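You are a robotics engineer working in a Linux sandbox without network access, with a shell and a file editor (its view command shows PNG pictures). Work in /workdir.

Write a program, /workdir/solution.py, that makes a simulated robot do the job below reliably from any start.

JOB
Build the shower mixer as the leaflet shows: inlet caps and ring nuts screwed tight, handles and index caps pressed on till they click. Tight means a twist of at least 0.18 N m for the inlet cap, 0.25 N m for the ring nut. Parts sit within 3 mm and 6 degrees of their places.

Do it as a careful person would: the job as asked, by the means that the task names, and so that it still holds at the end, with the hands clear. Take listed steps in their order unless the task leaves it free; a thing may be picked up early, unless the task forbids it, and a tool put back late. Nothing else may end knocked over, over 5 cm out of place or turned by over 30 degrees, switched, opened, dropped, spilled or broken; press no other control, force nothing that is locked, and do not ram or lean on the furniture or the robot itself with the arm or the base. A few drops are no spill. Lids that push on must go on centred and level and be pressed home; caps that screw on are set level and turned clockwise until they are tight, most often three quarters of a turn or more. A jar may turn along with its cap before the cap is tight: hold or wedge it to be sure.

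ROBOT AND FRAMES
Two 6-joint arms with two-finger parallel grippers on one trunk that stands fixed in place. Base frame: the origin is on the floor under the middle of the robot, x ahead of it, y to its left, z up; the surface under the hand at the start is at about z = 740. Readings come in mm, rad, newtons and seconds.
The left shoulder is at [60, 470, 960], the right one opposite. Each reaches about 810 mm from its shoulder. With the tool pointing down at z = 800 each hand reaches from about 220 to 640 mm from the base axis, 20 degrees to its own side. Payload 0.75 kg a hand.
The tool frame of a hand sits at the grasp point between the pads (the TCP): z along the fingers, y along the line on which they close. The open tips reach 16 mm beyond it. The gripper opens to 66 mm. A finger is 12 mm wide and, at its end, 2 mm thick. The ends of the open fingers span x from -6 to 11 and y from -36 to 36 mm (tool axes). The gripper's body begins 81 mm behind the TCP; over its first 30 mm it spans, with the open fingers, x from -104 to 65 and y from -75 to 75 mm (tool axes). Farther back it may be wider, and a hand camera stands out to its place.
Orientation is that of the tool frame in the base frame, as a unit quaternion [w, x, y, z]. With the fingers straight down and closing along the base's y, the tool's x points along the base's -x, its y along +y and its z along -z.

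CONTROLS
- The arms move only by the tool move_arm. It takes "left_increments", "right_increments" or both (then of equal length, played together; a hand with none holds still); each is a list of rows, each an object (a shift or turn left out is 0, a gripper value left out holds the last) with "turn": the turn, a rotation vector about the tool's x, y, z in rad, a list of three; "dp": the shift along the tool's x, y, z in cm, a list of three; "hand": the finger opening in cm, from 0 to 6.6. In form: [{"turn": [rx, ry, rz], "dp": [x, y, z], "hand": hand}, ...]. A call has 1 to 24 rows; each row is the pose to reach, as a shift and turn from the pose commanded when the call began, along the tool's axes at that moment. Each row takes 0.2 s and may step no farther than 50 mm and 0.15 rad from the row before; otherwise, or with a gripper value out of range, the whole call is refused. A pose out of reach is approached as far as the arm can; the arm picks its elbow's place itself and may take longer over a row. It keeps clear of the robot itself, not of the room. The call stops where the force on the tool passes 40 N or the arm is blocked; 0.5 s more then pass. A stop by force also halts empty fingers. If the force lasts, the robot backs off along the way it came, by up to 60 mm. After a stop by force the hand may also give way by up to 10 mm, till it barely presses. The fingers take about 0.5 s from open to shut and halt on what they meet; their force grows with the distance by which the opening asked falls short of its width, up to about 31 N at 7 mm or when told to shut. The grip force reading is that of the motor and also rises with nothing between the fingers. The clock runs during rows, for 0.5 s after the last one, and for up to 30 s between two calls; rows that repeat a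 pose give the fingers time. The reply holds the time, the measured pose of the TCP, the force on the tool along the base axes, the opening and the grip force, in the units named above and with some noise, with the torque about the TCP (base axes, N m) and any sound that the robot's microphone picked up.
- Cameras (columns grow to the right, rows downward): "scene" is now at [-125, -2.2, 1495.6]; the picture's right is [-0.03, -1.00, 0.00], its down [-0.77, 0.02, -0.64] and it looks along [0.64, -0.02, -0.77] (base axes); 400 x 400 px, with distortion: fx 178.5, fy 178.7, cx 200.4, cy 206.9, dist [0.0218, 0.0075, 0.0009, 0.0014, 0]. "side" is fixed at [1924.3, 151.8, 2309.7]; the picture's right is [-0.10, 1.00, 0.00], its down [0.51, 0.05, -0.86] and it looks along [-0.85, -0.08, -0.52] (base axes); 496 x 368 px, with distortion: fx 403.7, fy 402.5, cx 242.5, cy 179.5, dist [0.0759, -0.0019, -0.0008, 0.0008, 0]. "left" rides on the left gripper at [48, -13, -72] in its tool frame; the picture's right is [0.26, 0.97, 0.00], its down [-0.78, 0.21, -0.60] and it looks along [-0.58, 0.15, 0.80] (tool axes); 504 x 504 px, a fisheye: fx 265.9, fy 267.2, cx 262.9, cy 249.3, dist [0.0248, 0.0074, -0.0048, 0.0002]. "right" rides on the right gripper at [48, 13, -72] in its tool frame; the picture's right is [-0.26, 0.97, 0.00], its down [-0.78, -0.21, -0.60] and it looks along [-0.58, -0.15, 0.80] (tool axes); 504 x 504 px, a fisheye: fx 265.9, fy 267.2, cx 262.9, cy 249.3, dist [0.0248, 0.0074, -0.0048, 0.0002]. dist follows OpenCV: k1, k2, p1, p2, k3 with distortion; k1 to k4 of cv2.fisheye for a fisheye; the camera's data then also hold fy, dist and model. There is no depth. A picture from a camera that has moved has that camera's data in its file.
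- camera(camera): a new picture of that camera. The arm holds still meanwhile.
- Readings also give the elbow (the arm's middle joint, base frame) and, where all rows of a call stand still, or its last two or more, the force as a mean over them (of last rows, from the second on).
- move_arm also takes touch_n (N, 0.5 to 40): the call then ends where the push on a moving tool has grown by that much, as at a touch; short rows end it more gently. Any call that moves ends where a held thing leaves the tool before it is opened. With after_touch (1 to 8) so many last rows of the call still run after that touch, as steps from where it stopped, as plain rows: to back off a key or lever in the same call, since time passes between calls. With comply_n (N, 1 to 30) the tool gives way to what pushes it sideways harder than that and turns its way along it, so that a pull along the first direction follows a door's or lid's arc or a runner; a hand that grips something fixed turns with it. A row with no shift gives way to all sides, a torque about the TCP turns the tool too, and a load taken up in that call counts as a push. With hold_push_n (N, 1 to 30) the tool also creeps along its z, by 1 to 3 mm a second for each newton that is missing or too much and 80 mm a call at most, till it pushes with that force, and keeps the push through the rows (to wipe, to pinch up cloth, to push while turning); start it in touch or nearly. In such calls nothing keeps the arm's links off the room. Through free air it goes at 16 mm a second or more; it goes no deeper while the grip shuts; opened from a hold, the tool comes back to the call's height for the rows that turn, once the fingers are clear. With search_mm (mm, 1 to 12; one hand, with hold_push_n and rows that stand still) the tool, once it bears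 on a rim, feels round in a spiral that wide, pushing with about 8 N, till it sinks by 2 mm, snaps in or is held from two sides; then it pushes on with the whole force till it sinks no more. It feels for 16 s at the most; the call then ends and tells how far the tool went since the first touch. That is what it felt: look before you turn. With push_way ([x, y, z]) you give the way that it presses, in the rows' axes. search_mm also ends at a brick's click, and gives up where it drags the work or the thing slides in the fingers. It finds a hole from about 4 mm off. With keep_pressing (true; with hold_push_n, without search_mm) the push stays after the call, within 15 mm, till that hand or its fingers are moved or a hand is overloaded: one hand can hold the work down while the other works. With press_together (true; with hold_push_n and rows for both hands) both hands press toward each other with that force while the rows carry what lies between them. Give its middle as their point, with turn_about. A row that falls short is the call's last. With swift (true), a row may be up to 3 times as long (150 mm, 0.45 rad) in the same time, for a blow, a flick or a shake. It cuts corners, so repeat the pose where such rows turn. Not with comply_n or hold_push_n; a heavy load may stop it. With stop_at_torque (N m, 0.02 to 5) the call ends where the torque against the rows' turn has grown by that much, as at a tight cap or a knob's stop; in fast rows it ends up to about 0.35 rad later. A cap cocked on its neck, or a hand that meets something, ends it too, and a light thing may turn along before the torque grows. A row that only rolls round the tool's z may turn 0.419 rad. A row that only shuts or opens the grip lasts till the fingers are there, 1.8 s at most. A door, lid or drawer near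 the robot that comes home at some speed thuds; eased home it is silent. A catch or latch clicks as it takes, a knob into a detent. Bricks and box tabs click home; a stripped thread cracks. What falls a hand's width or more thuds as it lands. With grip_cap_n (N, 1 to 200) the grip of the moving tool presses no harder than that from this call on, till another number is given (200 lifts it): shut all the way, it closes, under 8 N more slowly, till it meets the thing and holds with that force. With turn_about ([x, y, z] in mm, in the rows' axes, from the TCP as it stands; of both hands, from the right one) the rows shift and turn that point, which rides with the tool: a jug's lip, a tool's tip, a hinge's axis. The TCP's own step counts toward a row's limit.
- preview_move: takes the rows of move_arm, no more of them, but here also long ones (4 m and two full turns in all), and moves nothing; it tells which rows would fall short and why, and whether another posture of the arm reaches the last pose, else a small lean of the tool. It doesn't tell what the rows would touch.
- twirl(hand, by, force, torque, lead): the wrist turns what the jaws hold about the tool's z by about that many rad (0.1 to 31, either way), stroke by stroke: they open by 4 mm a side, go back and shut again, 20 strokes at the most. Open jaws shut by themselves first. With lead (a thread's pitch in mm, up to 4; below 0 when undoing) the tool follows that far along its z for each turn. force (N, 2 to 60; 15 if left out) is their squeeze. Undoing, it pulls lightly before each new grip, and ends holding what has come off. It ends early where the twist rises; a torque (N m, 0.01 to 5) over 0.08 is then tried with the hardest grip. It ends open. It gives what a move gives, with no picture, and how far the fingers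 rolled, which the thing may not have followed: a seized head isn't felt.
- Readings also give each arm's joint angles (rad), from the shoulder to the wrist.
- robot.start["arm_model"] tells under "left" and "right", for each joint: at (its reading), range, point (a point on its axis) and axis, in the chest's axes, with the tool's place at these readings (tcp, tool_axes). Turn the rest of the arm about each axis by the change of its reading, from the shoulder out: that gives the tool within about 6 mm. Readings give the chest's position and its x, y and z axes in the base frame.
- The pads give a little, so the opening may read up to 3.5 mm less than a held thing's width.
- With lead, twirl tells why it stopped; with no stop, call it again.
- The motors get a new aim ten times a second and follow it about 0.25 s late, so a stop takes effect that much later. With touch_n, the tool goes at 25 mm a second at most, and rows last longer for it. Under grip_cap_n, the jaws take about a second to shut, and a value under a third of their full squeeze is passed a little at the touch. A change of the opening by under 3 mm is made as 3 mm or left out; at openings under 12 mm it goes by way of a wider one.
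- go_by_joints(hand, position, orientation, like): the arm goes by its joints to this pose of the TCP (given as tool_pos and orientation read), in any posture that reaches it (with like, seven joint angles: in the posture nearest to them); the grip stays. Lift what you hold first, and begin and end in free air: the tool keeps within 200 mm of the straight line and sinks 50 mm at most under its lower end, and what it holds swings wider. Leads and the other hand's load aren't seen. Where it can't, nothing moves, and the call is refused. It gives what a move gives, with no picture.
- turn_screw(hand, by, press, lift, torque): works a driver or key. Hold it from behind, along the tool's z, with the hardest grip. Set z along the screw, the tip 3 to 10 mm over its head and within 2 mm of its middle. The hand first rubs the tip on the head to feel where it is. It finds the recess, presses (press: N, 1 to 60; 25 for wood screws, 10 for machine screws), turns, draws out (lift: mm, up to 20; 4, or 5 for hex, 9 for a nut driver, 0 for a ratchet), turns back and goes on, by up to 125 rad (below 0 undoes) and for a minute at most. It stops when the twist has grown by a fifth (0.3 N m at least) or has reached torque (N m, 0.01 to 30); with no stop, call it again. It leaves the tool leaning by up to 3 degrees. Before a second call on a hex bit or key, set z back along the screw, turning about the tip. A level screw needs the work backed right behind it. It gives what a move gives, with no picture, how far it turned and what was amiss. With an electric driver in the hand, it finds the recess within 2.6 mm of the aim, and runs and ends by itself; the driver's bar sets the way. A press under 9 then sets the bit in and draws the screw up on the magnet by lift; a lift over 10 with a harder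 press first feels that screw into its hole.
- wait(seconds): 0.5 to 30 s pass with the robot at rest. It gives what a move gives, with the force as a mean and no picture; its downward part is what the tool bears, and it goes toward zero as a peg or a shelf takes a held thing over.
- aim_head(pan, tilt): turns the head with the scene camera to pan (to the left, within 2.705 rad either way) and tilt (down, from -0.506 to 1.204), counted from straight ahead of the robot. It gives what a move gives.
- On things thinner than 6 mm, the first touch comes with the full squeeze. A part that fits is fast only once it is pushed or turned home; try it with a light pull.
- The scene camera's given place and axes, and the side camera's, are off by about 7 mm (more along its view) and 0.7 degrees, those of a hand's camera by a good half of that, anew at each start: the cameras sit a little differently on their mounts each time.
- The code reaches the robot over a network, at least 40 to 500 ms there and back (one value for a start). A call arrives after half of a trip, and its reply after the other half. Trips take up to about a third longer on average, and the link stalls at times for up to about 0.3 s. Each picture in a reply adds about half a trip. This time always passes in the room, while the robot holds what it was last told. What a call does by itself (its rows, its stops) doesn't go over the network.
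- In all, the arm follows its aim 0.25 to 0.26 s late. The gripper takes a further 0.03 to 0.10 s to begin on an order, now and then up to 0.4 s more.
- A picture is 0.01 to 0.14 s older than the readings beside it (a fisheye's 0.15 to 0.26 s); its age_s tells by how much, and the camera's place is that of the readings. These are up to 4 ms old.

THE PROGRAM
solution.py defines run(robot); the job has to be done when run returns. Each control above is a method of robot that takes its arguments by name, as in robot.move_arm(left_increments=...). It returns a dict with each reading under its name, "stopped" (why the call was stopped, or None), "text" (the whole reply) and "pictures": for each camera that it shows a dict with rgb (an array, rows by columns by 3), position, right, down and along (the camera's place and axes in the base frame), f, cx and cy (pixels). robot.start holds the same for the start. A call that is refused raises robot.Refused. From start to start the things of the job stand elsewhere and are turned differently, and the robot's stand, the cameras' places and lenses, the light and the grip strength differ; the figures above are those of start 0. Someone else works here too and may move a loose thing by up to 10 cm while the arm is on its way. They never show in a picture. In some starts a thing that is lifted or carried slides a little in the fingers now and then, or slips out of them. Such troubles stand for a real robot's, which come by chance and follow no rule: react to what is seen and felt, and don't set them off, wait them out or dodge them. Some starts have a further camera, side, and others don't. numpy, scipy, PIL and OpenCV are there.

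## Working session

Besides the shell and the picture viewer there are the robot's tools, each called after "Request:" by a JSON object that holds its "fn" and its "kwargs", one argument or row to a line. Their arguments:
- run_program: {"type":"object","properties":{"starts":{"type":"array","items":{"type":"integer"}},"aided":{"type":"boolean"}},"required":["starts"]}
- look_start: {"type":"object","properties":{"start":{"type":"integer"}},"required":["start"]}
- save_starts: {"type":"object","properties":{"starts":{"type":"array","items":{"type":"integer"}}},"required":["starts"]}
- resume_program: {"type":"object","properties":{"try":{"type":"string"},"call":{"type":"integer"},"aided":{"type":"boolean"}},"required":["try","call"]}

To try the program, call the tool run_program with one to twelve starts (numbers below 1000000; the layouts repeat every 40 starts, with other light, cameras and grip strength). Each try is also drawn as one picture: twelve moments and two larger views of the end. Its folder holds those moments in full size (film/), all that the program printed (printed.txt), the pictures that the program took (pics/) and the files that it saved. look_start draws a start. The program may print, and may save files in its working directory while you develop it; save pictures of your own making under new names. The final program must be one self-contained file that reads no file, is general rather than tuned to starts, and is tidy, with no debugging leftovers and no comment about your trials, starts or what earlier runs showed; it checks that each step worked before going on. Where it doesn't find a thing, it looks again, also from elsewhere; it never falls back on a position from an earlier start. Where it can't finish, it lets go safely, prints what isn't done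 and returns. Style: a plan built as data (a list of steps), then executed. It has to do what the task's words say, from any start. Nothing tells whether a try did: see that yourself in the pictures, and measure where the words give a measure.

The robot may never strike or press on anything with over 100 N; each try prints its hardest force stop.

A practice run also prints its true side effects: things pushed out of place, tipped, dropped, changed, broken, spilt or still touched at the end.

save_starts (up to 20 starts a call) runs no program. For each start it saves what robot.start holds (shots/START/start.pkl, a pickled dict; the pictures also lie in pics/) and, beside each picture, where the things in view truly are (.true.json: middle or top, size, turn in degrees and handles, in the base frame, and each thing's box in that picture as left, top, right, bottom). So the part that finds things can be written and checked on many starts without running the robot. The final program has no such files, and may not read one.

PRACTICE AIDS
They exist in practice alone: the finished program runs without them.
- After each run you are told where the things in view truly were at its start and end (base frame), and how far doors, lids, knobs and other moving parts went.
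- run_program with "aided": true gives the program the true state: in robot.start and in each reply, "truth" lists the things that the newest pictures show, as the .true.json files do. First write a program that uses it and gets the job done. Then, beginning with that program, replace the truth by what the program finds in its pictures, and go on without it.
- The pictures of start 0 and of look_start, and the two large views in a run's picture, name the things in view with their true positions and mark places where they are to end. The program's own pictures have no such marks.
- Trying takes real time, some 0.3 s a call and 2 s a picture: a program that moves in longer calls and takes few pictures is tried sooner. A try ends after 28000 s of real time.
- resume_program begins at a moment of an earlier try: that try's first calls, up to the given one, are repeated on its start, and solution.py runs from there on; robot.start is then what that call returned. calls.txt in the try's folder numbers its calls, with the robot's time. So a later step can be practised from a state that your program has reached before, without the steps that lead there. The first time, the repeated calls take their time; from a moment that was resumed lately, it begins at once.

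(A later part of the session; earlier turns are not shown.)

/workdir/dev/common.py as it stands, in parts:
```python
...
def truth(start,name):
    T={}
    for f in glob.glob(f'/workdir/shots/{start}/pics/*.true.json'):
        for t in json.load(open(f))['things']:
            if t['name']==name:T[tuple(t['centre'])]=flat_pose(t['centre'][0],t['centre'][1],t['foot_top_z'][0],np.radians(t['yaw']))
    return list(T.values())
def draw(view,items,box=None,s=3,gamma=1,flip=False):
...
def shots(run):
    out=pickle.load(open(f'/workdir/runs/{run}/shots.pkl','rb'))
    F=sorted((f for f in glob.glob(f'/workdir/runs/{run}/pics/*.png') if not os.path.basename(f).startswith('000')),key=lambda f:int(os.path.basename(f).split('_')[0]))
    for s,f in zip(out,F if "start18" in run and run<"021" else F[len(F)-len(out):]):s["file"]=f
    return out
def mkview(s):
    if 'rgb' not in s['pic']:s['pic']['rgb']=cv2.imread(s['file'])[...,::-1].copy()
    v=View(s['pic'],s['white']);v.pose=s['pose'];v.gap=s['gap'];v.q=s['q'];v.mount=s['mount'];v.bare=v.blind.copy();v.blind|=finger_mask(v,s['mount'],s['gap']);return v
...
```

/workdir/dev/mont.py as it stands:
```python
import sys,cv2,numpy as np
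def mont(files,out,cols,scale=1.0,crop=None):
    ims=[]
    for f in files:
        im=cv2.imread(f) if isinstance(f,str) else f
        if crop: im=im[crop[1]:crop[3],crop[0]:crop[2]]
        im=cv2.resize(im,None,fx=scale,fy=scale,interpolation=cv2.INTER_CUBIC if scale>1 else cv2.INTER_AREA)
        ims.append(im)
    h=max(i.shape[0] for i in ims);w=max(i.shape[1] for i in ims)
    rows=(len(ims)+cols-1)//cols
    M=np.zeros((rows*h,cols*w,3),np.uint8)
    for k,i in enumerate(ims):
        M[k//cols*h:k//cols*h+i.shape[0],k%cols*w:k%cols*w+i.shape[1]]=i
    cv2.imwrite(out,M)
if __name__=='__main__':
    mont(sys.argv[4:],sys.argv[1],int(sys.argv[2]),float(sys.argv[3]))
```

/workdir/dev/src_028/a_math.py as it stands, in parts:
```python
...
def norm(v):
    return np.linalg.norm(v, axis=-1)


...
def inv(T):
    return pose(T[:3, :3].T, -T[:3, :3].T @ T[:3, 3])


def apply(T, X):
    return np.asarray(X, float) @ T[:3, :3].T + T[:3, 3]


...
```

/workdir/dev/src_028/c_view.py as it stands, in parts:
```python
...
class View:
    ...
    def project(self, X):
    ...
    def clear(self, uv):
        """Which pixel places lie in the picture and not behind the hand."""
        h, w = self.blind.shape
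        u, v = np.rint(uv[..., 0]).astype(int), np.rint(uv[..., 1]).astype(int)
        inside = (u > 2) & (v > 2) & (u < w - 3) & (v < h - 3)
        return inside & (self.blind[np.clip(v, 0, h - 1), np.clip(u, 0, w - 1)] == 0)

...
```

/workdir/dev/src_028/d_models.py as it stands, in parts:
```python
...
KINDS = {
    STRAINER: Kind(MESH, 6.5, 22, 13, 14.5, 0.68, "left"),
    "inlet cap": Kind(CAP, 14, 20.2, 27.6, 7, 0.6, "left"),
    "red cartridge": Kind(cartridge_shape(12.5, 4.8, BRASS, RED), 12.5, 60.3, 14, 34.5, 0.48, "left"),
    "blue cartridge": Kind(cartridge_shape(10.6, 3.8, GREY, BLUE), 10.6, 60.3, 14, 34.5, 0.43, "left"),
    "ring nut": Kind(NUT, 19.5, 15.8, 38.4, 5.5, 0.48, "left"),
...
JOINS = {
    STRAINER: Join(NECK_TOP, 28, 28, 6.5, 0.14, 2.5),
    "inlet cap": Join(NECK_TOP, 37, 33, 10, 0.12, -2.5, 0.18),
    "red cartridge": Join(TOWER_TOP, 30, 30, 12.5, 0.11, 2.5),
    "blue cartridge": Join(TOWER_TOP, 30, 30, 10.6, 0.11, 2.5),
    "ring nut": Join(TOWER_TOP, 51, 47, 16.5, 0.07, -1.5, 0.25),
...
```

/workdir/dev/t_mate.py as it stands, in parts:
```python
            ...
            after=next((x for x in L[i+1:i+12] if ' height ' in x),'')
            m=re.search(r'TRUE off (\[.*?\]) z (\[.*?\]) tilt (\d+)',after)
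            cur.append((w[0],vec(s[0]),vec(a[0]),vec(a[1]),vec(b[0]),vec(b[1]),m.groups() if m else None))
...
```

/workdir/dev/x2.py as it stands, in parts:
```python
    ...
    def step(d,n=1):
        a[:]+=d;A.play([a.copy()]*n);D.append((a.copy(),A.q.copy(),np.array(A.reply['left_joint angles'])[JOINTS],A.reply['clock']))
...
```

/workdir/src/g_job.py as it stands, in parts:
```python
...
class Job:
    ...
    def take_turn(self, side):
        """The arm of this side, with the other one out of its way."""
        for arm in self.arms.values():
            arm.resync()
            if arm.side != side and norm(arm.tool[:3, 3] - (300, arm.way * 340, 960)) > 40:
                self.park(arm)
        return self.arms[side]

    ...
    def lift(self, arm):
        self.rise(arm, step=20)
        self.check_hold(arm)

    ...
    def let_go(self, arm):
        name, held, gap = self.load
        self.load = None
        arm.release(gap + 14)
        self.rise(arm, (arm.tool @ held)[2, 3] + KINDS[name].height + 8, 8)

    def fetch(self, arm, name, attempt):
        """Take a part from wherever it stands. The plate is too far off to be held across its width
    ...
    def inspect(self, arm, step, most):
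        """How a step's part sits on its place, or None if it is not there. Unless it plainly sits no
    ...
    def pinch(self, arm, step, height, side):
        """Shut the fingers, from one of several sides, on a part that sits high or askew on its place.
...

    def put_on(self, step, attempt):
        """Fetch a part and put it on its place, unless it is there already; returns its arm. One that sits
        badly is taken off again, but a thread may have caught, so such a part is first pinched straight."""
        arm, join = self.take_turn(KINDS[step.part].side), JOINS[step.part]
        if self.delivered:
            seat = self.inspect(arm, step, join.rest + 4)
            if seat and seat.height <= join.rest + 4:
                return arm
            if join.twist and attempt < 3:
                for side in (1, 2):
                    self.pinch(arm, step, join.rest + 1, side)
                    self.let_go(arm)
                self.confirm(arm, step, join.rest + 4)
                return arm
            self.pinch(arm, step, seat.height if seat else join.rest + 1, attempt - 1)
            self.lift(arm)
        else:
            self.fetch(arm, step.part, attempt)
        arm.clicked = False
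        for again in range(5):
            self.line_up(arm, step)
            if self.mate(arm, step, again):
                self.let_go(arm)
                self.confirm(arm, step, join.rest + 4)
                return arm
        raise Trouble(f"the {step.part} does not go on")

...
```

```bash
cd /workdir; grep -H -E 'RESULT|TROUBLE|Error' runs/031_*/log.txt | sed -e 's/runs.031_start//' -e 's/.log.txt:/ /' -e 's/ yaw.*//' -e 's/RESULT //' -e 's/TRUE off//' | cut -c1-130
```

```text
211 163 B 0 seat 0.95 38.3  [ 0.3 -0.2] z [37. 58.] tilt 0
211 189 B 1 seat 0.67 34.7  [ 0.5 -0.4] z [37. 58.] tilt 0
211 210 B 0 seat 0.95 38.3  [ 0.3 -0.2] z [37. 58.] tilt 0
211 231 B 1 seat 0.65 34.7  [0.3 1. ] z [37. 58.] tilt 0
211 257 bad 0 seat 0.79 40.5  [ 1.3 -2.2] z [35. 61.] tilt 8
211 259 fixed  [ 1.3 -2.2] z [35. 61.] tilt 8
211 286 B 1 seat 0.67 35.5  [-0.3  0.2] z [37. 58.] tilt 0
211 312 B 0 seat 0.93 38.1  [-0.5  0.4] z [37. 58.] tilt 0
211 337 B 1 seat 0.68 36.3  [-0.3  0.2] z [37. 58.] tilt 0
211 365 B 0 seat 0.92 38.1  [-0.5  0.4] z [37. 58.] tilt 0
211 402 bad 1 seat 0.39 33.3  [-2.3 -0.2] z [35. 61.] tilt 6
211 408 fixed  [-2.3 -0.2] z [35. 61.] tilt 6
211 430 B 0 seat 0.93 38.5  [-0.5 -0.2] z [37. 58.] tilt 0
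211 460 B 1 seat 0.63 37.1  [-0.1 -0.6] z [37. 58.] tilt 0
211 481 B 0 seat 0.94 38.4  [-0.5 -0.2] z [37. 58.] tilt 0
211 502 B 1 seat 0.64 34.7  [-0.1 -0.6] z [37. 58.] tilt 0
211 523 bad 0 seat 0.64 43.2  [ 0.7 -3.6] z [36. 62.] tilt 8
211 555 fixed  [0.1 0.6] z [37. 58.] tilt 0
211 576 B 1 seat 0.65 37.1  [0.5 0.2] z [37. 58.] tilt 0
54 150 B 0 seat 0.59 38.2  [0.3 0.8] z [37. 58.] tilt 0
54 172 B 1 seat 0.79 37.7  [0.1 0.2] z [37. 58.] tilt 0
54 192 B 0 seat 0.57 37.6  [-0.1 -0.2] z [37. 58.] tilt 0
54 214 B 1 seat 0.82 37.6  [0.9 0.2] z [37. 58.] tilt 0
54 236 bad 0 seat 0.49 43.0  [-3.4  2.8] z [34. 62.] tilt 11
54 238 fixed  [-3.4  2.8] z [34. 62.] tilt 11
54 259 B 1 seat 0.81 37.9  [-0.8 -0.2] z [37. 58.] tilt 0
54 282 B 0 seat 0.58 38.5  [0.8 0.2] z [37. 58.] tilt 0
54 303 B 1 seat 0.78 37.9  [-0.5  0.4] z [37. 58.] tilt 0
54 324 B 0 seat 0.59 37.8  [0.1 0.5] z [37. 58.] tilt 0
54 349 bad 1 seat 0.29 43.1  [-1.5  6.1] z [29. 68.] tilt 33
54 355 fixed  [-1.5  6.1] z [29. 68.] tilt 33
54 386 B 0 seat 0.58 38.5  [0.3 0.8] z [37. 58.] tilt 0
54 408 B 1 seat 0.79 37.6  [-0.6  0.1] z [37. 58.] tilt 0
54 429 B 0 seat 0.56 37.6  [0.1 0.5] z [37. 58.] tilt 0
54 458 B 1 seat 0.79 37.7  [0.4 0.4] z [37. 58.] tilt 0
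54 483 bad 0 seat 0.58 30.5  [-5.9  2.7] z [29. 68.] tilt 32
54 485 fixed  [-5.9  2.7] z [29. 68.] tilt 32
54 509 B 1 seat 0.80 37.6  [-0.5  0.4] z [37. 58.] tilt 0
57 149 B 0 seat 0.68 37.9  [0.1 0.9] z [37. 58.] tilt 0
57 173 B 1 seat 0.90 37.7  [-0.6  0. ] z [37. 58.] tilt 0
57 195 B 0 seat 0.71 38.5  [-0.3 -0.5] z [37. 58.] tilt 0
57 221 B 1 seat 0.85 38.1  [-0.6  0. ] z [37. 58.] tilt 0
57 243 bad 0 seat 0.58 30.3  [-5.4  2.3] z [30. 67.] tilt 27
57 245 fixed  [-5.4  2.3] z [30. 67.] tilt 27
57 267 B 1 seat 0.87 37.8  [ 0.8 -0.4] z [37. 58.] tilt 0
57 287 B 0 seat 0.73 38.2  [-0.  -0.2] z [37. 58.] tilt 0
57 308 B 1 seat 0.84 38.0  [-0.  -0.4] z [37. 58.] tilt 0
57 331 B 0 seat 0.67 38.1  [0.  0.4] z [37. 58.] tilt 0
57 364 bad 1 seat 0.28 42.6  [-2.3  5.3] z [31. 66.] tilt 24
57 396 fixed  [-0.5  0.5] z [37. 58.] tilt 0
57 420 B 0 seat 0.70 38.2  [-0.3 -0.5] z [37. 58.] tilt 0
57 444 B 1 seat 0.86 37.9  [ 0.8 -0.4] z [37. 58.] tilt 0
57 467 B 0 seat 0.66 38.1  [-0.3 -0.5] z [37. 58.] tilt 0
57 490 B 1 seat 0.88 37.8  [0.3 0.5] z [37. 58.] tilt 0
57 515 bad 0 seat 0.67 38.1  [0.1 0.9] z [37. 58.] tilt 0
57 517 fixed  [0.1 0.9] z [37. 58.] tilt 0
57 544 B 1 seat 0.86 37.6  [-0.1 -0.9] z [37. 58.] tilt 0
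63 135 B 0 seat 0.94 38.3  [-0.4  0. ] z [37. 58.] tilt 0
63 156 B 1 seat 0.59 35.3  [ 0.4 -0. ] z [37. 58.] tilt 0
63 176 B 0 seat 0.93 38.4  [ 0.5 -0.4] z [37. 58.] tilt 0
63 196 B 1 seat 0.62 33.8  [-0.5  0.4] z [37. 58.] tilt 0
63 218 bad 0 seat 0.72 41.2  [ 1.9 -2.2] z [35. 62.] tilt 9
63 242 fixed  [-0.4  0. ] z [37. 58.] tilt 0
63 266 B 1 seat 0.61 34.4  [-0.1  1.3] z [37. 58.] tilt 0
63 288 B 0 seat 0.89 38.1  [-0.4  0. ] z [37. 58.] tilt 0
63 309 B 1 seat 0.66 34.8  [-0.5  0.4] z [37. 58.] tilt 0
63 330 B 0 seat 0.92 38.4  [ 0.5 -0.4] z [37. 58.] tilt 0
63 356 bad 1 seat 0.57 34.3  [ 0.4 -0. ] z [37. 58.] tilt 0
63 358 fixed  [ 0.4 -0. ] z [37. 58.] tilt 0
63 379 B 0 seat 0.94 38.1  [-0.3 -0.4] z [37. 58.] tilt 0
63 402 B 1 seat 0.59 34.4  [0.3 0.4] z [37. 58.] tilt 0
63 428 B 0 seat 0.93 38.4  [0.2 0.5] z [37. 58.] tilt 0
63 451 B 1 seat 0.61 38.0  [-0.2 -0.5] z [37. 58.] tilt 0
63 481 bad 0 seat 0.60 42.5  [ 2.3 -4.1] z [34. 63.] tilt 12
63 504 fixed  [0.2 0.5] z [37. 58.] tilt 0
63 525 B 1 seat 0.57 37.6  [0.3 0.4] z [37. 58.] tilt 0
```

```bash
cd /workdir; for d in runs/0[1-3]*_start*; do [ -f $d/printed.txt ] && grep -H -E 'left the tool|slipped out' $d/printed.txt | grep -v 'while freeing' | sed -e 's/runs.//' -e 's/.printed.txt:/ /' -e 's/the \(left\|right\) arm was stopped: stopped in//' -e 's/(.*//' ; done | grep -v '^030' | tr '\n' ';'; echo; ls -d runs/0[1-3]*_start* | sed 's/_start.*//' | uniq -c | tr '\n' ' '; grep -H MOVED runs/0[12]*/log.txt | grep -v -E 'mixer body|tray' | awk '{print}' | sed -e 's/runs.//' -e 's/.log.txt:/ /' | cut -c1-130 | head -50
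```

```text
020_start13 inlet cap:  row 6 ;021_start24 mixer body:  row 7 ;022_start77 cover plate:  row 9 ;024_start50 inlet cap:  row 5 ;024_start50 cover plate:  row 9 ;024_start51 inlet cap:  row 5 ;024_start51 red cartridge:  row 5 ;024_start51 red handle:  row 6 ;026_start58 inlet cap:  row 6 ;026_start58 inlet cap:  row 1 ;026_start60 red cartridge:  row 6 ;027_start58 inlet cap:  row 5 ;027_start90 inlet cap:  row 8 ;028_start210 inlet cap:  row 6 ;028_start232 ring nut:  row 5 ;028_start236 cover plate:  row 13 ;028_start239 inlet cap:  row 6 ;029_start239 inlet cap:  row 5 ;
      3 runs/010       1 runs/011       3 runs/012       1 runs/013       3 runs/014       1 runs/015       4 runs/016       4 runs/017       4 runs/018       8 runs/019      10 runs/020      10 runs/021      12 runs/022       6 runs/023      12 runs/024       1 runs/025      12 runs/026      12 runs/027      12 runs/028       2 runs/029       6 runs/030       4 runs/031 019_start10 661 MOVED cover plate [319.0, -218.0, 745.0] [740.0, 750.0] tilt 0 from [ 619. -272.  749.]
019_start10 780 MOVED blue index cap [438.0, -377.0, 749.0] [744.0, 755.0] tilt 0 from [ 432. -371.  749.]
019_start11 672 MOVED cover plate [313.0, -209.0, 745.0] [740.0, 750.0] tilt 0 from [ 671. -194.  749.]
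019_start11 674 MOVED cover plate [317.0, -205.0, 745.0] [740.0, 750.0] tilt 0 from [ 671. -194.  749.]
019_start2 64 MOVED mesh strainer [529.0, 372.0, 755.0] [744.0, 766.0] tilt 0 from [465. 310. 755.]
019_start2 65 MOVED mesh strainer [545.0, 374.0, 755.0] [744.0, 766.0] tilt 0 from [465. 310. 755.]
019_start2 66 MOVED mesh strainer [552.0, 375.0, 755.0] [744.0, 766.0] tilt 0 from [465. 310. 755.]
019_start2 662 MOVED cover plate [309.0, -215.0, 745.0] [740.0, 750.0] tilt 0 from [ 610. -306.  749.]
019_start2 663 MOVED cover plate [313.0, -212.0, 745.0] [740.0, 750.0] tilt 0 from [ 610. -306.  749.]
019_start3 635 MOVED cover plate [312.0, -213.0, 745.0] [740.0, 751.0] tilt 0 from [ 614. -317.  749.]
019_start5 652 MOVED cover plate [312.0, -214.0, 745.0] [740.0, 750.0] tilt 0 from [ 613. -261.  749.]
019_start5 764 MOVED blue index cap [414.0, -340.0, 749.0] [744.0, 755.0] tilt 0 from [ 418. -345.  749.]
019_start6 670 MOVED cover plate [310.0, -209.0, 745.0] [740.0, 750.0] tilt 0 from [ 618. -276.  749.]
019_start6 682 MOVED cover plate [314.0, -206.0, 745.0] [740.0, 750.0] tilt 0 from [ 618. -276.  749.]
019_start9 623 MOVED cover plate [316.0, -212.0, 745.0] [740.0, 751.0] tilt 1 from [ 682. -225.  749.]
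019_start9 625 MOVED cover plate [319.0, -208.0, 745.0] [740.0, 751.0] tilt 0 from [ 682. -225.  749.]
020_start13 259 MOVED inlet cap [445.0, 230.0, 754.0] [744.0, 765.0] tilt 0 from [450. 298. 754.]
020_start13 781 MOVED cover plate [313.0, -208.0, 745.0] [740.0, 751.0] tilt 0 from [ 620. -288.  749.]
020_start14 830 MOVED cover plate [314.0, -218.0, 745.0] [740.0, 750.0] tilt 0 from [ 626. -277.  749.]
020_start14 908 MOVED blue handle [512.0, -369.0, 759.0] [744.0, 775.0] tilt 0 from [ 465. -311.  759.]
020_start15 256 MOVED inlet cap [465.0, 237.0, 754.0] [744.0, 765.0] tilt 0 from [465. 305. 754.]
020_start15 789 MOVED cover plate [319.0, -217.0, 745.0] [740.0, 751.0] tilt 0 from [ 614. -250.  749.]
020_start17 435 MOVED ring nut [562.0, 370.0, 752.0] [744.0, 760.0] tilt 0 from [619. 376. 752.]
020_start17 778 MOVED cover plate [317.0, -213.0, 745.0] [740.0, 750.0] tilt 0 from [ 637. -278.  749.]
020_start19 718 MOVED cover plate [312.0, -207.0, 745.0] [740.0, 751.0] tilt 0 from [ 629. -254.  749.]
020_start2 777 MOVED cover plate [310.0, -214.0, 745.0] [740.0, 750.0] tilt 0 from [ 610. -306.  749.]
020_start2 892 MOVED red index cap [475.0, -271.0, 749.0] [744.0, 755.0] tilt 0 from [ 425. -202.  749.]
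020_start20 98 MOVED mesh strainer [465.0, 352.0, 755.0] [744.0, 766.0] tilt 0 from [465. 415. 755.]
020_start20 753 MOVED cover plate [310.0, -218.0, 745.0] [740.0, 750.0] tilt 0 from [ 620. -298.  749.]
020_start23 818 MOVED cover plate [310.0, -204.0, 745.0] [740.0, 750.0] tilt 0 from [ 632. -272.  749.]
020_start7 773 MOVED cover plate [303.0, -206.0, 746.0] [740.0, 751.0] tilt 0 from [ 631. -251.  749.]
020_start7 774 MOVED cover plate [306.0, -202.0, 745.0] [740.0, 750.0] tilt 0 from [ 631. -251.  749.]
021_start0 818 MOVED cover plate [318.0, -219.0, 746.0] [740.0, 751.0] tilt 1 from [ 612. -295.  749.]
021_start16 59 MOVED mesh strainer [572.0, 464.0, 755.0] [744.0, 766.0] tilt 0 from [514. 468. 755.]
021_start16 794 MOVED cover plate [330.0, -223.0, 747.0] [741.0, 753.0] tilt 1 from [ 671. -228.  749.]
021_start16 796 MOVED cover plate [335.0, -219.0, 746.0] [740.0, 752.0] tilt 1 from [ 671. -228.  749.]
021_start18 64 MOVED mesh strainer [529.0, 258.0, 755.0] [744.0, 766.0] tilt 0 from [456. 318. 755.]
021_start18 806 MOVED cover plate [327.0, -222.0, 746.0] [740.0, 753.0] tilt 1 from [ 615. -381.  749.]
021_start21 758 MOVED cover plate [313.0, -211.0, 745.0] [740.0, 751.0] tilt 0 from [ 688. -336.  749.]
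021_start24 846 MOVED cover plate [311.0, -211.0, 746.0] [740.0, 751.0] tilt 1 from [ 633. -289.  749.]
021_start25 802 MOVED cover plate [306.0, -211.0, 755.0] [749.0, 761.0] tilt 0 from [ 632. -231.  749.]
021_start25 803 MOVED cover plate [313.0, -204.0, 745.0] [740.0, 750.0] tilt 0 from [ 632. -231.  749.]
021_start25 920 MOVED red index cap [450.0, -182.0, 749.0] [744.0, 755.0] tilt 0 from [ 446. -130.  749.]
021_start28 767 MOVED cover plate [309.0, -215.0, 745.0] [740.0, 751.0] tilt 0 from [ 616. -194.  749.]
021_start31 27 MOVED red handle [455.0, -143.0, 759.0] [744.0, 775.0] tilt 0 from [ 455. -137.  759.]
021_start31 27 MOVED red index cap [429.0, -84.0, 749.0] [744.0, 755.0] tilt 0 from [430. -78. 749.]
021_start31 27 MOVED blue handle [453.0, -223.0, 759.0] [744.0, 775.0] tilt 0 from [ 451. -217.  759.]
021_start31 27 MOVED blue index cap [423.0, -280.0, 749.0] [744.0, 755.0] tilt 0 from [ 421. -274.  749.]
021_start31 698 MOVED chrome sleeve [530.0, -266.0, 763.0] [744.0, 781.0] tilt 1 from [534. -99. 762.]
021_start31 771 MOVED cover plate [318.0, -218.0, 745.0] [740.0, 751.0] tilt 0 from [ 613. -185.  749.]
```

```bash
cd /workdir; python3 - <<'E'
p='src/g_job.py';s=open(p).read()
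old=s[s.index('    def put_on(self'):s.index('        arm.clicked = False\n')]
new='''    def put_on(self, step, attempt):
        """Fetch a part and put it on its place, unless it is there already; returns its arm. One that sits
        badly is taken off again, but a thread may have caught, so such a part is first pinched straight."""
        arm, join = self.take_turn(KINDS[step.part].side), JOINS[step.part]
        if self.delivered:
            seat = self.inspect(arm, step, join.rest + 4)
            if join.twist:
                for side in (1, 2):
                    self.pinch(arm, step, join.rest + 1, side)
                    self.let_go(arm)
                seat = self.inspect(arm, step, join.rest + 4)
            if seat and seat.height <= join.rest + 4:
                return arm
            self.pinch(arm, step, seat.height if seat else join.rest + 1, attempt - 1)
            self.lift(arm)
        else:
            self.fetch(arm, step.part, attempt)
'''
s=s.replace(old,new)
open(p,'w').write(s)
E
cat src/b_shape.py; sed -n 1,99p src/f_search.py; sed -n 160,212p src/f_search.py
```

```text
# ---------------------------------------------------------------- shapes

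GREY, BRASS, RED, BLUE, CHROME, DARK, BORE, GLARE = range(8)
TINT = np.array([[0, 0, 0], [.65, .1, -.75], [.82, -.41, -.41], [-.7, -.05, .75], [0, 0, 0], [0, 0, 0],
                 [.65, .1, -.75], [0, 0, 0]])


class Shape:
    """A rigid thing as samples along its edges and as solids that hide what is behind them: upright
    rods, and blocks with round windows.

    An edge sample is a point on the core of a rounded edge, with its tangent, the normals of the
    two faces that meet there, the radius of the rounding, its stuff, and how well it shows as an
    outline and as a crease."""

    def __init__(self):
        self.edges = np.zeros((0, 17))
        self.rods, self.blocks, self.windows = [], [], []

    def add(self, core, tangent, n1, n2, radius, stuff, outline, crease, kind=0):
        rows = np.zeros((len(core), 17))
        rows[:, 0:3], rows[:, 3:6], rows[:, 6:9], rows[:, 9:12] = core, tangent, n1, n2
        rows[:, 12:17] = radius, stuff, outline, crease, kind
        self.edges = np.vstack([self.edges, rows])

    def line(self, a, b, n1, n2, radius, stuff, outline, crease, kind=0, step=2.5):
        a, b = np.array(a, float), np.array(b, float)
        n = max(2, int(norm(b - a) / step))
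        core = a + np.outer((np.arange(n) + .5) / n, b - a)
        self.add(core, unit(b - a), n1, n2, radius, stuff, outline, crease, kind)

    def ring(self, at, r, z, face, side, radius, stuff, outline, crease, kind=0):
        """A circular edge between a face looking up (+1) or down and a wall looking out (+1) or in."""
        n = int(np.clip(r * 3.5, 24, 64))
        a = np.arange(n) * 2 * math.pi / n
        out = np.c_[np.cos(a), np.sin(a), np.zeros(n)]
        core = np.array([at[0], at[1], z - face * radius]) + out * (r - side * radius)
        self.add(core, np.cross(EZ, out), EZ * face, out * side, radius, stuff, outline, crease, kind)

    def rod(self, at, r, z0, z1, stuff, fillet=0.0, top=0.5, sides=1.0, foot=1.0, seam=0.0):
        self.rods.append((at[0], at[1], r, z0, z1, stuff))
        self.ring(at, r, z1, 1, 1, fillet, stuff, 1.0 if top else 0.0, top)
        if foot:
            self.ring(at, r, z0, -1, 1, min(fillet, 0.5), stuff, foot, 0)
        if seam:
            self.ring(at, r, z0, 1, 1, 0, stuff, 0, seam)
        if sides and z1 - z0 > 3:
            for way in (1, -1):
                self.line((*at, z0 + 1), (*at, z1 - 1), EX, EX, r, stuff, sides, 0, way, 1.5)

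    def hole(self, at, r, z, fillet, stuff, weight):
        self.ring(at, r, z, 1, -1, fillet, stuff, weight, weight, 2)

    def block(self, lo, hi, stuff, fillet=0.0, outline=1.0, crease=0.0, foot=1.0):
        lo, hi = np.array(lo, float), np.array(hi, float)
        self.blocks.append((*lo, *hi, stuff))
        ends = {-1: lo + fillet, 1: hi - fillet}
        for k in range(3):
            i, j = (k + 1) % 3, (k + 2) % 3
            for si in (-1, 1):
                for sj in (-1, 1):
                    a, b = ends[-1].copy(), ends[1].copy()
                    a[i], a[j] = b[i], b[j] = ends[si][i], ends[sj][j]
                    low = (i == 2 and si < 0) or (j == 2 and sj < 0)
                    if b[k] - a[k] > 6:
                        self.line(a, b, np.eye(3)[i] * si, np.eye(3)[j] * sj, fillet, stuff,
                                  outline * (foot if low else 1), 0 if low else crease, step=3.5)

    def patch(self, x0, x1, y0, y1, z, stuff, weight):
        corners = [(x0, y0, z), (x1, y0, z), (x1, y1, z), (x0, y1, z)]
        for k in range(4):
            a, b = np.array(corners[k]), np.array(corners[(k + 1) % 4])
            self.line(a, b, EZ, np.cross(unit(b - a), EZ), 0, stuff, weight, weight, 3, 2.0)

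    def joined(self, other, at):
        """This shape with another one standing at a place in its frame."""
        s = Shape()
        rows = other.edges.copy()
        rows[:, :3] += at
        s.edges = np.vstack([self.edges, rows])
        s.rods = self.rods + [(x + at[0], y + at[1], r, z0 + at[2], z1 + at[2], stuff)
                              for x, y, r, z0, z1, stuff in other.rods]
        s.blocks = self.blocks + [(*(np.array(b[:3]) + at), *(np.array(b[3:6]) + at), b[6]) for b in other.blocks]
        return s

    def cast(self, eye, rays):
        """How far each ray from the eye goes till it meets a solid, and that solid's stuff."""
        depths, stuffs = [np.full((len(rays), 1), 1e6)], [-1]
        d = np.where(np.abs(rays) < 1e-9, 1e-9, rays)
        if self.rods:
            x, y, r, z0, z1, stuff = np.array(self.rods).T
            ox, oy = eye[0] - x, eye[1] - y
            a = (d[:, 0] ** 2 + d[:, 1] ** 2)[:, None]
            b = d[:, :1] * ox + d[:, 1:2] * oy
            disc = b * b - a * (ox * ox + oy * oy - r * r)
            root = np.sqrt(np.maximum(disc, 0))
            t0, t1 = (z0 - eye[2]) / d[:, 2:], (z1 - eye[2]) / d[:, 2:]
            near = np.maximum((-b - root) / a, np.minimum(t0, t1))
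            far = np.minimum((-b + root) / a, np.maximum(t0, t1))
            depths.append(np.where((disc > 0) & (near < far) & (near > 0), near, 2e6))
            stuffs += list(stuff)
        if self.blocks:
            B = np.array(self.blocks)
            t0, t1 = (B[:, :3] - eye) / d[:, None], (B[:, 3:6] - eye) / d[:, None]
            near, far = np.minimum(t0, t1).max(2), np.maximum(t0, t1).min(2)
            hit = (near < far) & (near > 0)
            for *at, r in self.windows:
                hit &= np.maximum(*(norm(eye[:2] + t[..., None] * d[:, None, :2] - at) for t in (near, far))) > r
            depths.append(np.where(hit, near, 2e6))
            stuffs += list(B[:, 6])
        depths = np.hstack(depths)
        return depths.min(1), np.array(stuffs, int)[depths.argmin(1)]

    def contour(self, eye):
        """The edges that show from the eye: points, outward normals, weights, stuff inside and outside."""
        E = self.edges
        core, tangent, n1, n2 = E[:, 0:3], E[:, 3:6], E[:, 6:9], E[:, 9:12]
        radius, stuff, outline, crease, kind = E[:, 12:17].T
        v = unit(eye - core)
        across = unit(np.cross(tangent, v))
        f1, f2 = dot(n1, v), dot(n2, v)
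        wall = np.abs(kind) == 1
        rim = ((f1 > 0) != (f2 > 0)) & (kind != 3) | wall
        both = (f1 > 0) & ((f2 > 0) | (kind == 3)) & ~wall
        out = across * np.where(wall, kind, np.sign(dot(across, np.where(rim[:, None], n1 + n2, n2))))[:, None]
        lean = (radius / norm(eye - core))[:, None]
        X = core + radius[:, None] * np.where(rim[:, None], out * np.sqrt(1 - lean ** 2) + v * lean, unit(n1 + n2))
        weight = np.where(rim, outline, np.where(both, crease, 0))
        keep = weight > 0
        X, out, weight, stuff, kind, rim = X[keep], out[keep], weight[keep], stuff[keep], kind[keep], rim[keep]
        reach = norm(X - eye)
        probe = X + out * np.where(rim & (kind < 2), 1.5, 0)[:, None]
        depth, behind = self.cast(eye, unit(probe - eye))
        seen = depth > reach - 1.2
        behind = np.where(kind < 2, np.where(rim, behind, stuff), np.where((kind == 2) & (stuff == BRASS), BORE, GREY))
        return X[seen], out[seen], weight[seen], stuff[seen].astype(int), behind[seen].astype(int)



# ---------------------------------------------------------------- finding things

def lookup(view, maps, uv, layers):
    """The maps' values at pixel places, each from its own layer, and which of them are in plain view."""
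    h, w = view.blind.shape
    u, v = np.clip(uv[..., 0] + 0.5, 0, w - 1).astype(int), np.clip(uv[..., 1] + 0.5, 0, h - 1).astype(int)
    seen = view.clear(uv)
    return maps[v, u, layers] * seen, seen


def brass_pattern(view, T):
    """Points of the body that should look like brass from this camera (+1), and points that should not."""
    eye = apply(inv(T), view.pose[:3, 3])
    grid = square_grid(np.arange(-100, 101, 8.0), np.arange(-96, 97, 8.0)) + EZ * 25
    depth, stuff = BODY.cast(eye, unit(grid - eye))
    brass = stuff == BRASS
    points = np.where(brass[:, None], eye + unit(grid - eye) * depth[:, None], grid)
    return points, np.where(brass, 1, -0.7) / brass.sum()


def match_brass(view, T, span, step, turns, lifts=(0,)):
    """The poses near T, best first, at which the body would cover the brass in the picture."""
    shifts = square_grid(*[np.arange(-span, span + 1, step)] * 2)
    found = []
    for turn in turns:
        for lift in lifts:
            guess = T @ flat_pose(0, 0, lift, turn)
            X, weight = brass_pattern(view, guess)
            uv = view.project(apply(inv(view.pose), apply(guess, X) + shifts[:, None]))
            score = lookup(view, view.tints, uv, BRASS)[0] @ weight
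            found.append((score.max(), moved(guess, shifts[score.argmax()])))
    return sorted(found, key=lambda pair: -pair[0])


def labels_agree(view, T):
    """Positive where the body's red and blue labels show in their places, negative where they are swapped."""
    spots = square_grid(np.linspace(38, 58, 6), np.linspace(-38, -30, 3)) + EZ * 6.2
    total = 0.0
    for flip in (1, -1):
        for way, stuff in ((-1, RED), (1, BLUE)):
            uv = view.project(apply(T, spots * [way * flip, flip, 1]))
            total += flip * lookup(view, view.tints, uv, stuff)[0].mean()
    return total


def search_body(view):
    """A fit of the bare body anywhere on the table in this picture, or None."""
    xs, ys = np.arange(200, 760, 6.0), np.arange(-500, 500, 6.0)
    grid = square_grid(xs, ys) + EZ * (TABLE + 30)
    brass = lookup(view, view.tints, view.project(apply(inv(view.pose), grid)), BRASS)[0].reshape(len(xs), len(ys))
    mass = cv2.GaussianBlur(brass, (0, 0), 6).ravel()
    for _ in range(3):
        at = grid[mass.argmax()]
        if mass.max() < 0.2:
            break
        mass[norm(grid - at) < 110] = 0
        rough = match_brass(view, flat_pose(*at[:2], TABLE), 30, 6, np.arange(0, math.pi, 0.17))
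        fits = []
        for _, T in rough[:2]:
            T = match_brass(view, T, 12, 3, (-0.08, 0, 0.08), (-14, 0, 14))[0][1]
            fits.append(view.fit(BODY, inv(view.pose) @ T, loose(15, 0.07), (5, 4, 3, 3, 2, 2, 1.2, 0.8, 0.8)))
            turned_round = fits[-1].pose @ flat_pose(0, 0, 0, math.pi)
            fits.append(view.fit(BODY, turned_round, loose(15, 0.07), (2, 1.2, 0.8, 0.8)))
        fit = max(fits, key=lambda f: f.support + 0.2 * labels_agree(view, f.pose))
        if fit.support > 0.4 and fit.count > 200:
            return fit
    return None


def pattern(view, shape, T, most):
    """What a shape at a pose should look like: edge points with their directions and weights, and
    pairs of points across its edges with the stuff that should show at each."""
    eye = apply(inv(T), view.pose[:3, 3])
    X, out, weight, _, _ = shape.contour(eye)
    some = np.unique(np.linspace(0, len(X) - 1, most).astype(int))
    X, out, weight = X[some], out[some], weight[some]
    to_camera = inv(view.pose) @ T
    n = view.project(apply(to_camera, X + 0.1 * out)) - view.project(apply(to_camera, X))
    layer = np.rint(np.arctan2(n[:, 1], n[:, 0]) * 8 / math.pi).astype(int) % 8
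    pairs = np.stack([np.vstack([X - 2 * out, X + 2 * out]), np.vstack([X + 2 * out, X - 2 * out])])
    return X, layer, weight, pairs, np.array([shape.cast(eye, unit(P - eye))[1] for P in pairs])


def scan(view, shape, T, shifts, most=90):
    """How well a shape matches the picture at these shifts from a pose."""
    X, layer, weight, pairs, stuff = pattern(view, shape, T, most)
    to_camera = inv(view.pose)
    shifts = (shifts @ to_camera[:3, :3].T)[:, None].astype(np.float32)

    def at(points):
        return view.project(apply(to_camera @ T, points).astype(np.float32) + shifts)

    value, seen = lookup(view, view.edges, at(X), layer)
    score = value @ weight / np.maximum(seen @ weight, 0.6 * weight.sum())
    coloured, grey = np.isin(stuff[0], (BRASS, RED, BLUE)) & (stuff[0] != stuff[1]), stuff[0] == GREY
    if coloured.sum() > most / 10:
        uv, colour = at(pairs[0, coloured]), stuff[0, coloured]
def spot_fallen_plate(view, tiles):
    """Sightings of a plate that may lean on other things or lie on top of them."""
    def faces_camera(T):
        return unit(view.pose[:3, 3] - T[:3, 3]) @ T[:3, 2] > 0.55

    lies = [pose(rot(tilt * direction(way)), EZ * 29 * math.sin(tilt))
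            for tilt in (0.25, 0.5, 0.7) for way in np.arange(8) * math.pi / 4] + [np.eye(4), pose(None, EZ * 28)]
    fits = [view.fit(KINDS[PLATE].shape, inv(view.pose) @ T, loose(8, 0.1), (4, 3, 3, 2, 1.5, 1, 1))
            for T in plates_by_holes(view, filter(faces_camera, (T @ lie for T in tiles for lie in lies)), 30)]
    return [Sighting(fit.support - 0.47, PLATE, view.pose @ fit.pose)
            for fit in fits if fit.count > 130 and faces_camera(view.pose @ fit.pose)]


def spot_parts(view, names, fallen):
    """The parts of these kinds that stand in a picture, each place explained by its best match only."""
    centres = square_grid(np.arange(230, 720, 60.0), np.arange(-630, 631, 60.0)) + EZ * (TRAY - 1)
    seen = apply(inv(view.pose), centres)
    tiles = [pose(None, c) for c in centres[(norm(seen) < 2 * (view.pose[2, 3] - TABLE)) & (unit(seen)[:, 2] > 0.5)]]
    found = []
    for name in names:
        if name != PLATE:
            found += [pin_down(view, name, T) for _, T in sweep(view, KINDS[name].shape, tiles)[:8]]
        elif fallen:
            found += spot_fallen_plate(view, tiles)
        else:
            found += [pin_down(view, name, T) for T in plates_by_holes(view, tiles, 6)]
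    kept = []
    for s in apart([s for s in found if s.score > 0]):
        eye = view.pose[:3, 3]
        rays = unit(apply(s.pose, square_grid([-4, 4], [-4, 4]) + EZ * 15) - eye)
        covered = any(KINDS[k.name].shape.cast(apply(inv(k.pose), eye), rays @ k.pose[:3, :3])[1].max() >= 0
                      for k in kept)
        if s.name != STRAINER or not covered:
            kept.append(s)
    return kept


def footprint(sighting):
    """Discs that cover a part as seen from above, as rows of x, y and radius."""
    along = (-47, 0, 47) if sighting.name == PLATE else (0,)
    return np.array([(*apply(sighting.pose, (x, 0, 0))[:2], KINDS[sighting.name].radius) for x in along])


def apart(sightings):
    """The sightings, best first, without those that stand where a better one does."""
    kept = []
    for s in sorted(sightings, key=lambda s: -s.score):
        a = footprint(s)[:, None]
        if not any((norm(a[..., :2] - b[:, :2]) < a[..., 2] + b[:, 2] - 2).any() for b in map(footprint, kept)):
            kept.append(s)
    return kept
```

```bash
cd /workdir/dev; grep -n -E 'MOVED|TROUBLE' ../runs/027_start90/log.txt | cut -c1-170 | head -12;  grep -n -E 'MOVED|TROUBLE' ../runs/026_start58/log.txt | cut -c1-170 | head; cat > t_ly0.py <<'E'
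from common import *
ims=[]
for run in ('027_start90','026_start58'):
  for s in shots(run):
    for t in s['truth'] or []:
        if t['name']=='inlet cap' and 60<t['tilt']<120:
            v=mkview(s);c=apply(inv(v.pose),t['centre']);uv=v.project(c)
            if norm(c)<260 and v.clear(uv):
                x,y=np.clip(uv,50,450).astype(int)
                im=draw(v,[],(x-50,y-50,x+50,y+50),2);cv2.putText(im,str(s['call']),(3,15),0,.5,(0,0,255),1);ims.append(im)
                print(run,s['call'],t['centre'],t['foot_top_z'],t['tilt'],t['yaw'],norm(c).round())
mont(ims[:30],'m.png',6)
E
python3 t_ly0.py | head -40
```

```text
7:21 MOVED mixer body [431.0, 62.0, 769.0] [740.0, 798.0] tilt 0 from [565.  70. 769.]
8:22 MOVED mixer body [296.0, 8.0, 769.0] [740.0, 798.0] tilt 0 from [565.  70. 769.]
78:149 MOVED inlet cap [453.0, 302.0, 758.0] [742.0, 774.0] tilt 90 from [456. 311. 754.]
80:149 TROUBLE the left arm was stopped: stopped in row 8 (left hand): the held thing left the tool; the commanded pose is now the measured one TRUE off [ -0.6 -94.1] z [
88:164 TROUBLE no inlet cap is to be seen TRUE off [ -0.6 -94.1] z [37. 58.] tilt 0 yaw -119.0 body [296.   8.] 13
98:183 TROUBLE no inlet cap is to be seen TRUE off [ -0.6 -94.1] z [37. 58.] tilt 0 yaw -119.0 body [296.   8.] 13
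108:202 TROUBLE no inlet cap is to be seen TRUE off [ -0.6 -94.1] z [37. 58.] tilt 0 yaw -119.0 body [296.   8.] 13
118:221 TROUBLE no inlet cap is to be seen TRUE off [ -0.6 -94.1] z [37. 58.] tilt 0 yaw -119.0 body [296.   8.] 13
128:240 TROUBLE no inlet cap is to be seen TRUE off [ -0.6 -94.1] z [37. 58.] tilt 0 yaw -119.0 body [296.   8.] 13
8:26 MOVED mixer body [424.0, -30.0, 769.0] [740.0, 798.0] tilt 0 from [555. -29. 769.]
9:27 MOVED mixer body [312.0, -6.0, 769.0] [740.0, 798.0] tilt 0 from [555. -29. 769.]
18:63 MOVED mesh strainer [510.0, 283.0, 755.0] [744.0, 766.0] tilt 0 from [456. 318. 755.]
20:64 TROUBLE the mesh strainer is no longer where it was TRUE off [ -32.7 -256.4] z [ 4. 26.] tilt 0 yaw -90.0 body [312.  -6.] 158
84:165 TROUBLE the inlet cap sits too high TRUE off [-3.9  3.3] z [34. 62.] tilt 11 yaw -115.0 body [311.  -6.] 158
95:180 TROUBLE the left arm was stopped: stopped in row 6 (left hand): the held thing left the tool; the commanded pose is now the measured one TRUE off [-0.6  0.4] z [37
109:205 TROUBLE the left arm was stopped: stopped in row 1 (left hand): the held thing left the tool; the commanded pose is now the measured one TRUE off [-0.6  0.4] z [3
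113:214 MOVED inlet cap [434.0, 85.0, 754.0] [737.0, 770.0] tilt 90 from [456. 208. 754.]
187:333 TROUBLE the left arm was stopped: stopped in row 2 (left hand): the force on the tool passed its limit at 40 N (the readings are from after the stop); the command
191:341 TROUBLE the inlet cap is no longer where it was TRUE off [  0.2 -93.6] z [33. 54.] tilt 0 yaw -139.0 body [312.  -6.] 157
027_start90 152 [453.0, 302.0, 758.0] [742.0, 774.0] 90 -17.0 221.0
027_start90 154 [453.0, 302.0, 758.0] [742.0, 774.0] 90 -17.0 163.0
027_start90 166 [453.0, 302.0, 758.0] [742.0, 774.0] 90 -17.0 222.0
027_start90 168 [453.0, 302.0, 758.0] [742.0, 774.0] 90 -17.0 163.0
027_start90 170 [453.0, 302.0, 758.0] [742.0, 774.0] 90 -17.0 161.0
027_start90 173 [453.0, 302.0, 758.0] [742.0, 774.0] 90 -17.0 164.0
027_start90 185 [453.0, 302.0, 758.0] [742.0, 774.0] 90 -17.0 225.0
027_start90 187 [453.0, 302.0, 758.0] [742.0, 774.0] 90 -17.0 161.0
027_start90 189 [453.0, 302.0, 758.0] [742.0, 774.0] 90 -17.0 163.0
027_start90 192 [453.0, 302.0, 758.0] [742.0, 774.0] 90 -17.0 163.0
027_start90 204 [453.0, 302.0, 758.0] [742.0, 774.0] 90 -17.0 224.0
027_start90 206 [453.0, 302.0, 758.0] [742.0, 774.0] 90 -17.0 162.0
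027_start90 208 [453.0, 302.0, 758.0] [742.0, 774.0] 90 -17.0 162.0
027_start90 211 [453.0, 302.0, 758.0] [742.0, 774.0] 90 -17.0 162.0
027_start90 223 [453.0, 302.0, 758.0] [742.0, 774.0] 90 -17.0 223.0
027_start90 225 [453.0, 302.0, 758.0] [742.0, 774.0] 90 -17.0 162.0
027_start90 227 [453.0, 302.0, 758.0] [742.0, 774.0] 90 -17.0 162.0
027_start90 230 [453.0, 302.0, 758.0] [742.0, 774.0] 90 -17.0 164.0
026_start58 211 [335.0, 9.0, 784.0] [767.0, 800.0] 90 30.0 138.0
026_start58 280 [434.0, 85.0, 754.0] [737.0, 770.0] 90 -132.0 172.0
026_start58 300 [434.0, 85.0, 754.0] [737.0, 770.0] 90 -132.0 173.0
026_start58 304 [434.0, 85.0, 754.0] [737.0, 770.0] 90 -132.0 200.0
026_start58 315 [434.0, 85.0, 754.0] [737.0, 770.0] 90 -132.0 221.0
026_start58 321 [434.0, 85.0, 754.0] [737.0, 770.0] 90 -132.0 159.0
026_start58 323 [434.0, 85.0, 754.0] [737.0, 770.0] 90 -132.0 118.0
026_start58 339 [434.0, 85.0, 754.0] [737.0, 770.0] 90 -132.0 160.0
026_start58 341 [434.0, 85.0, 754.0] [737.0, 770.0] 90 -132.0 116.0
026_start58 346 [434.0, 85.0, 754.0] [737.0, 770.0] 90 -132.0 158.0
026_start58 348 [434.0, 85.0, 754.0] [737.0, 770.0] 90 -132.0 120.0
026_start58 353 [434.0, 85.0, 754.0] [737.0, 770.0] 90 -132.0 160.0
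026_start58 355 [434.0, 85.0, 754.0] [737.0, 770.0] 90 -132.0 122.0
026_start58 372 [434.0, 84.0, 754.0] [737.0, 770.0] 90 -133.0 160.0
026_start58 374 [434.0, 84.0, 754.0] [737.0, 770.0] 90 -133.0 116.0
026_start58 379 [434.0, 84.0, 754.0] [737.0, 770.0] 90 -133.0 159.0
026_start58 381 [434.0, 84.0, 754.0] [737.0, 770.0] 90 -133.0 121.0
```

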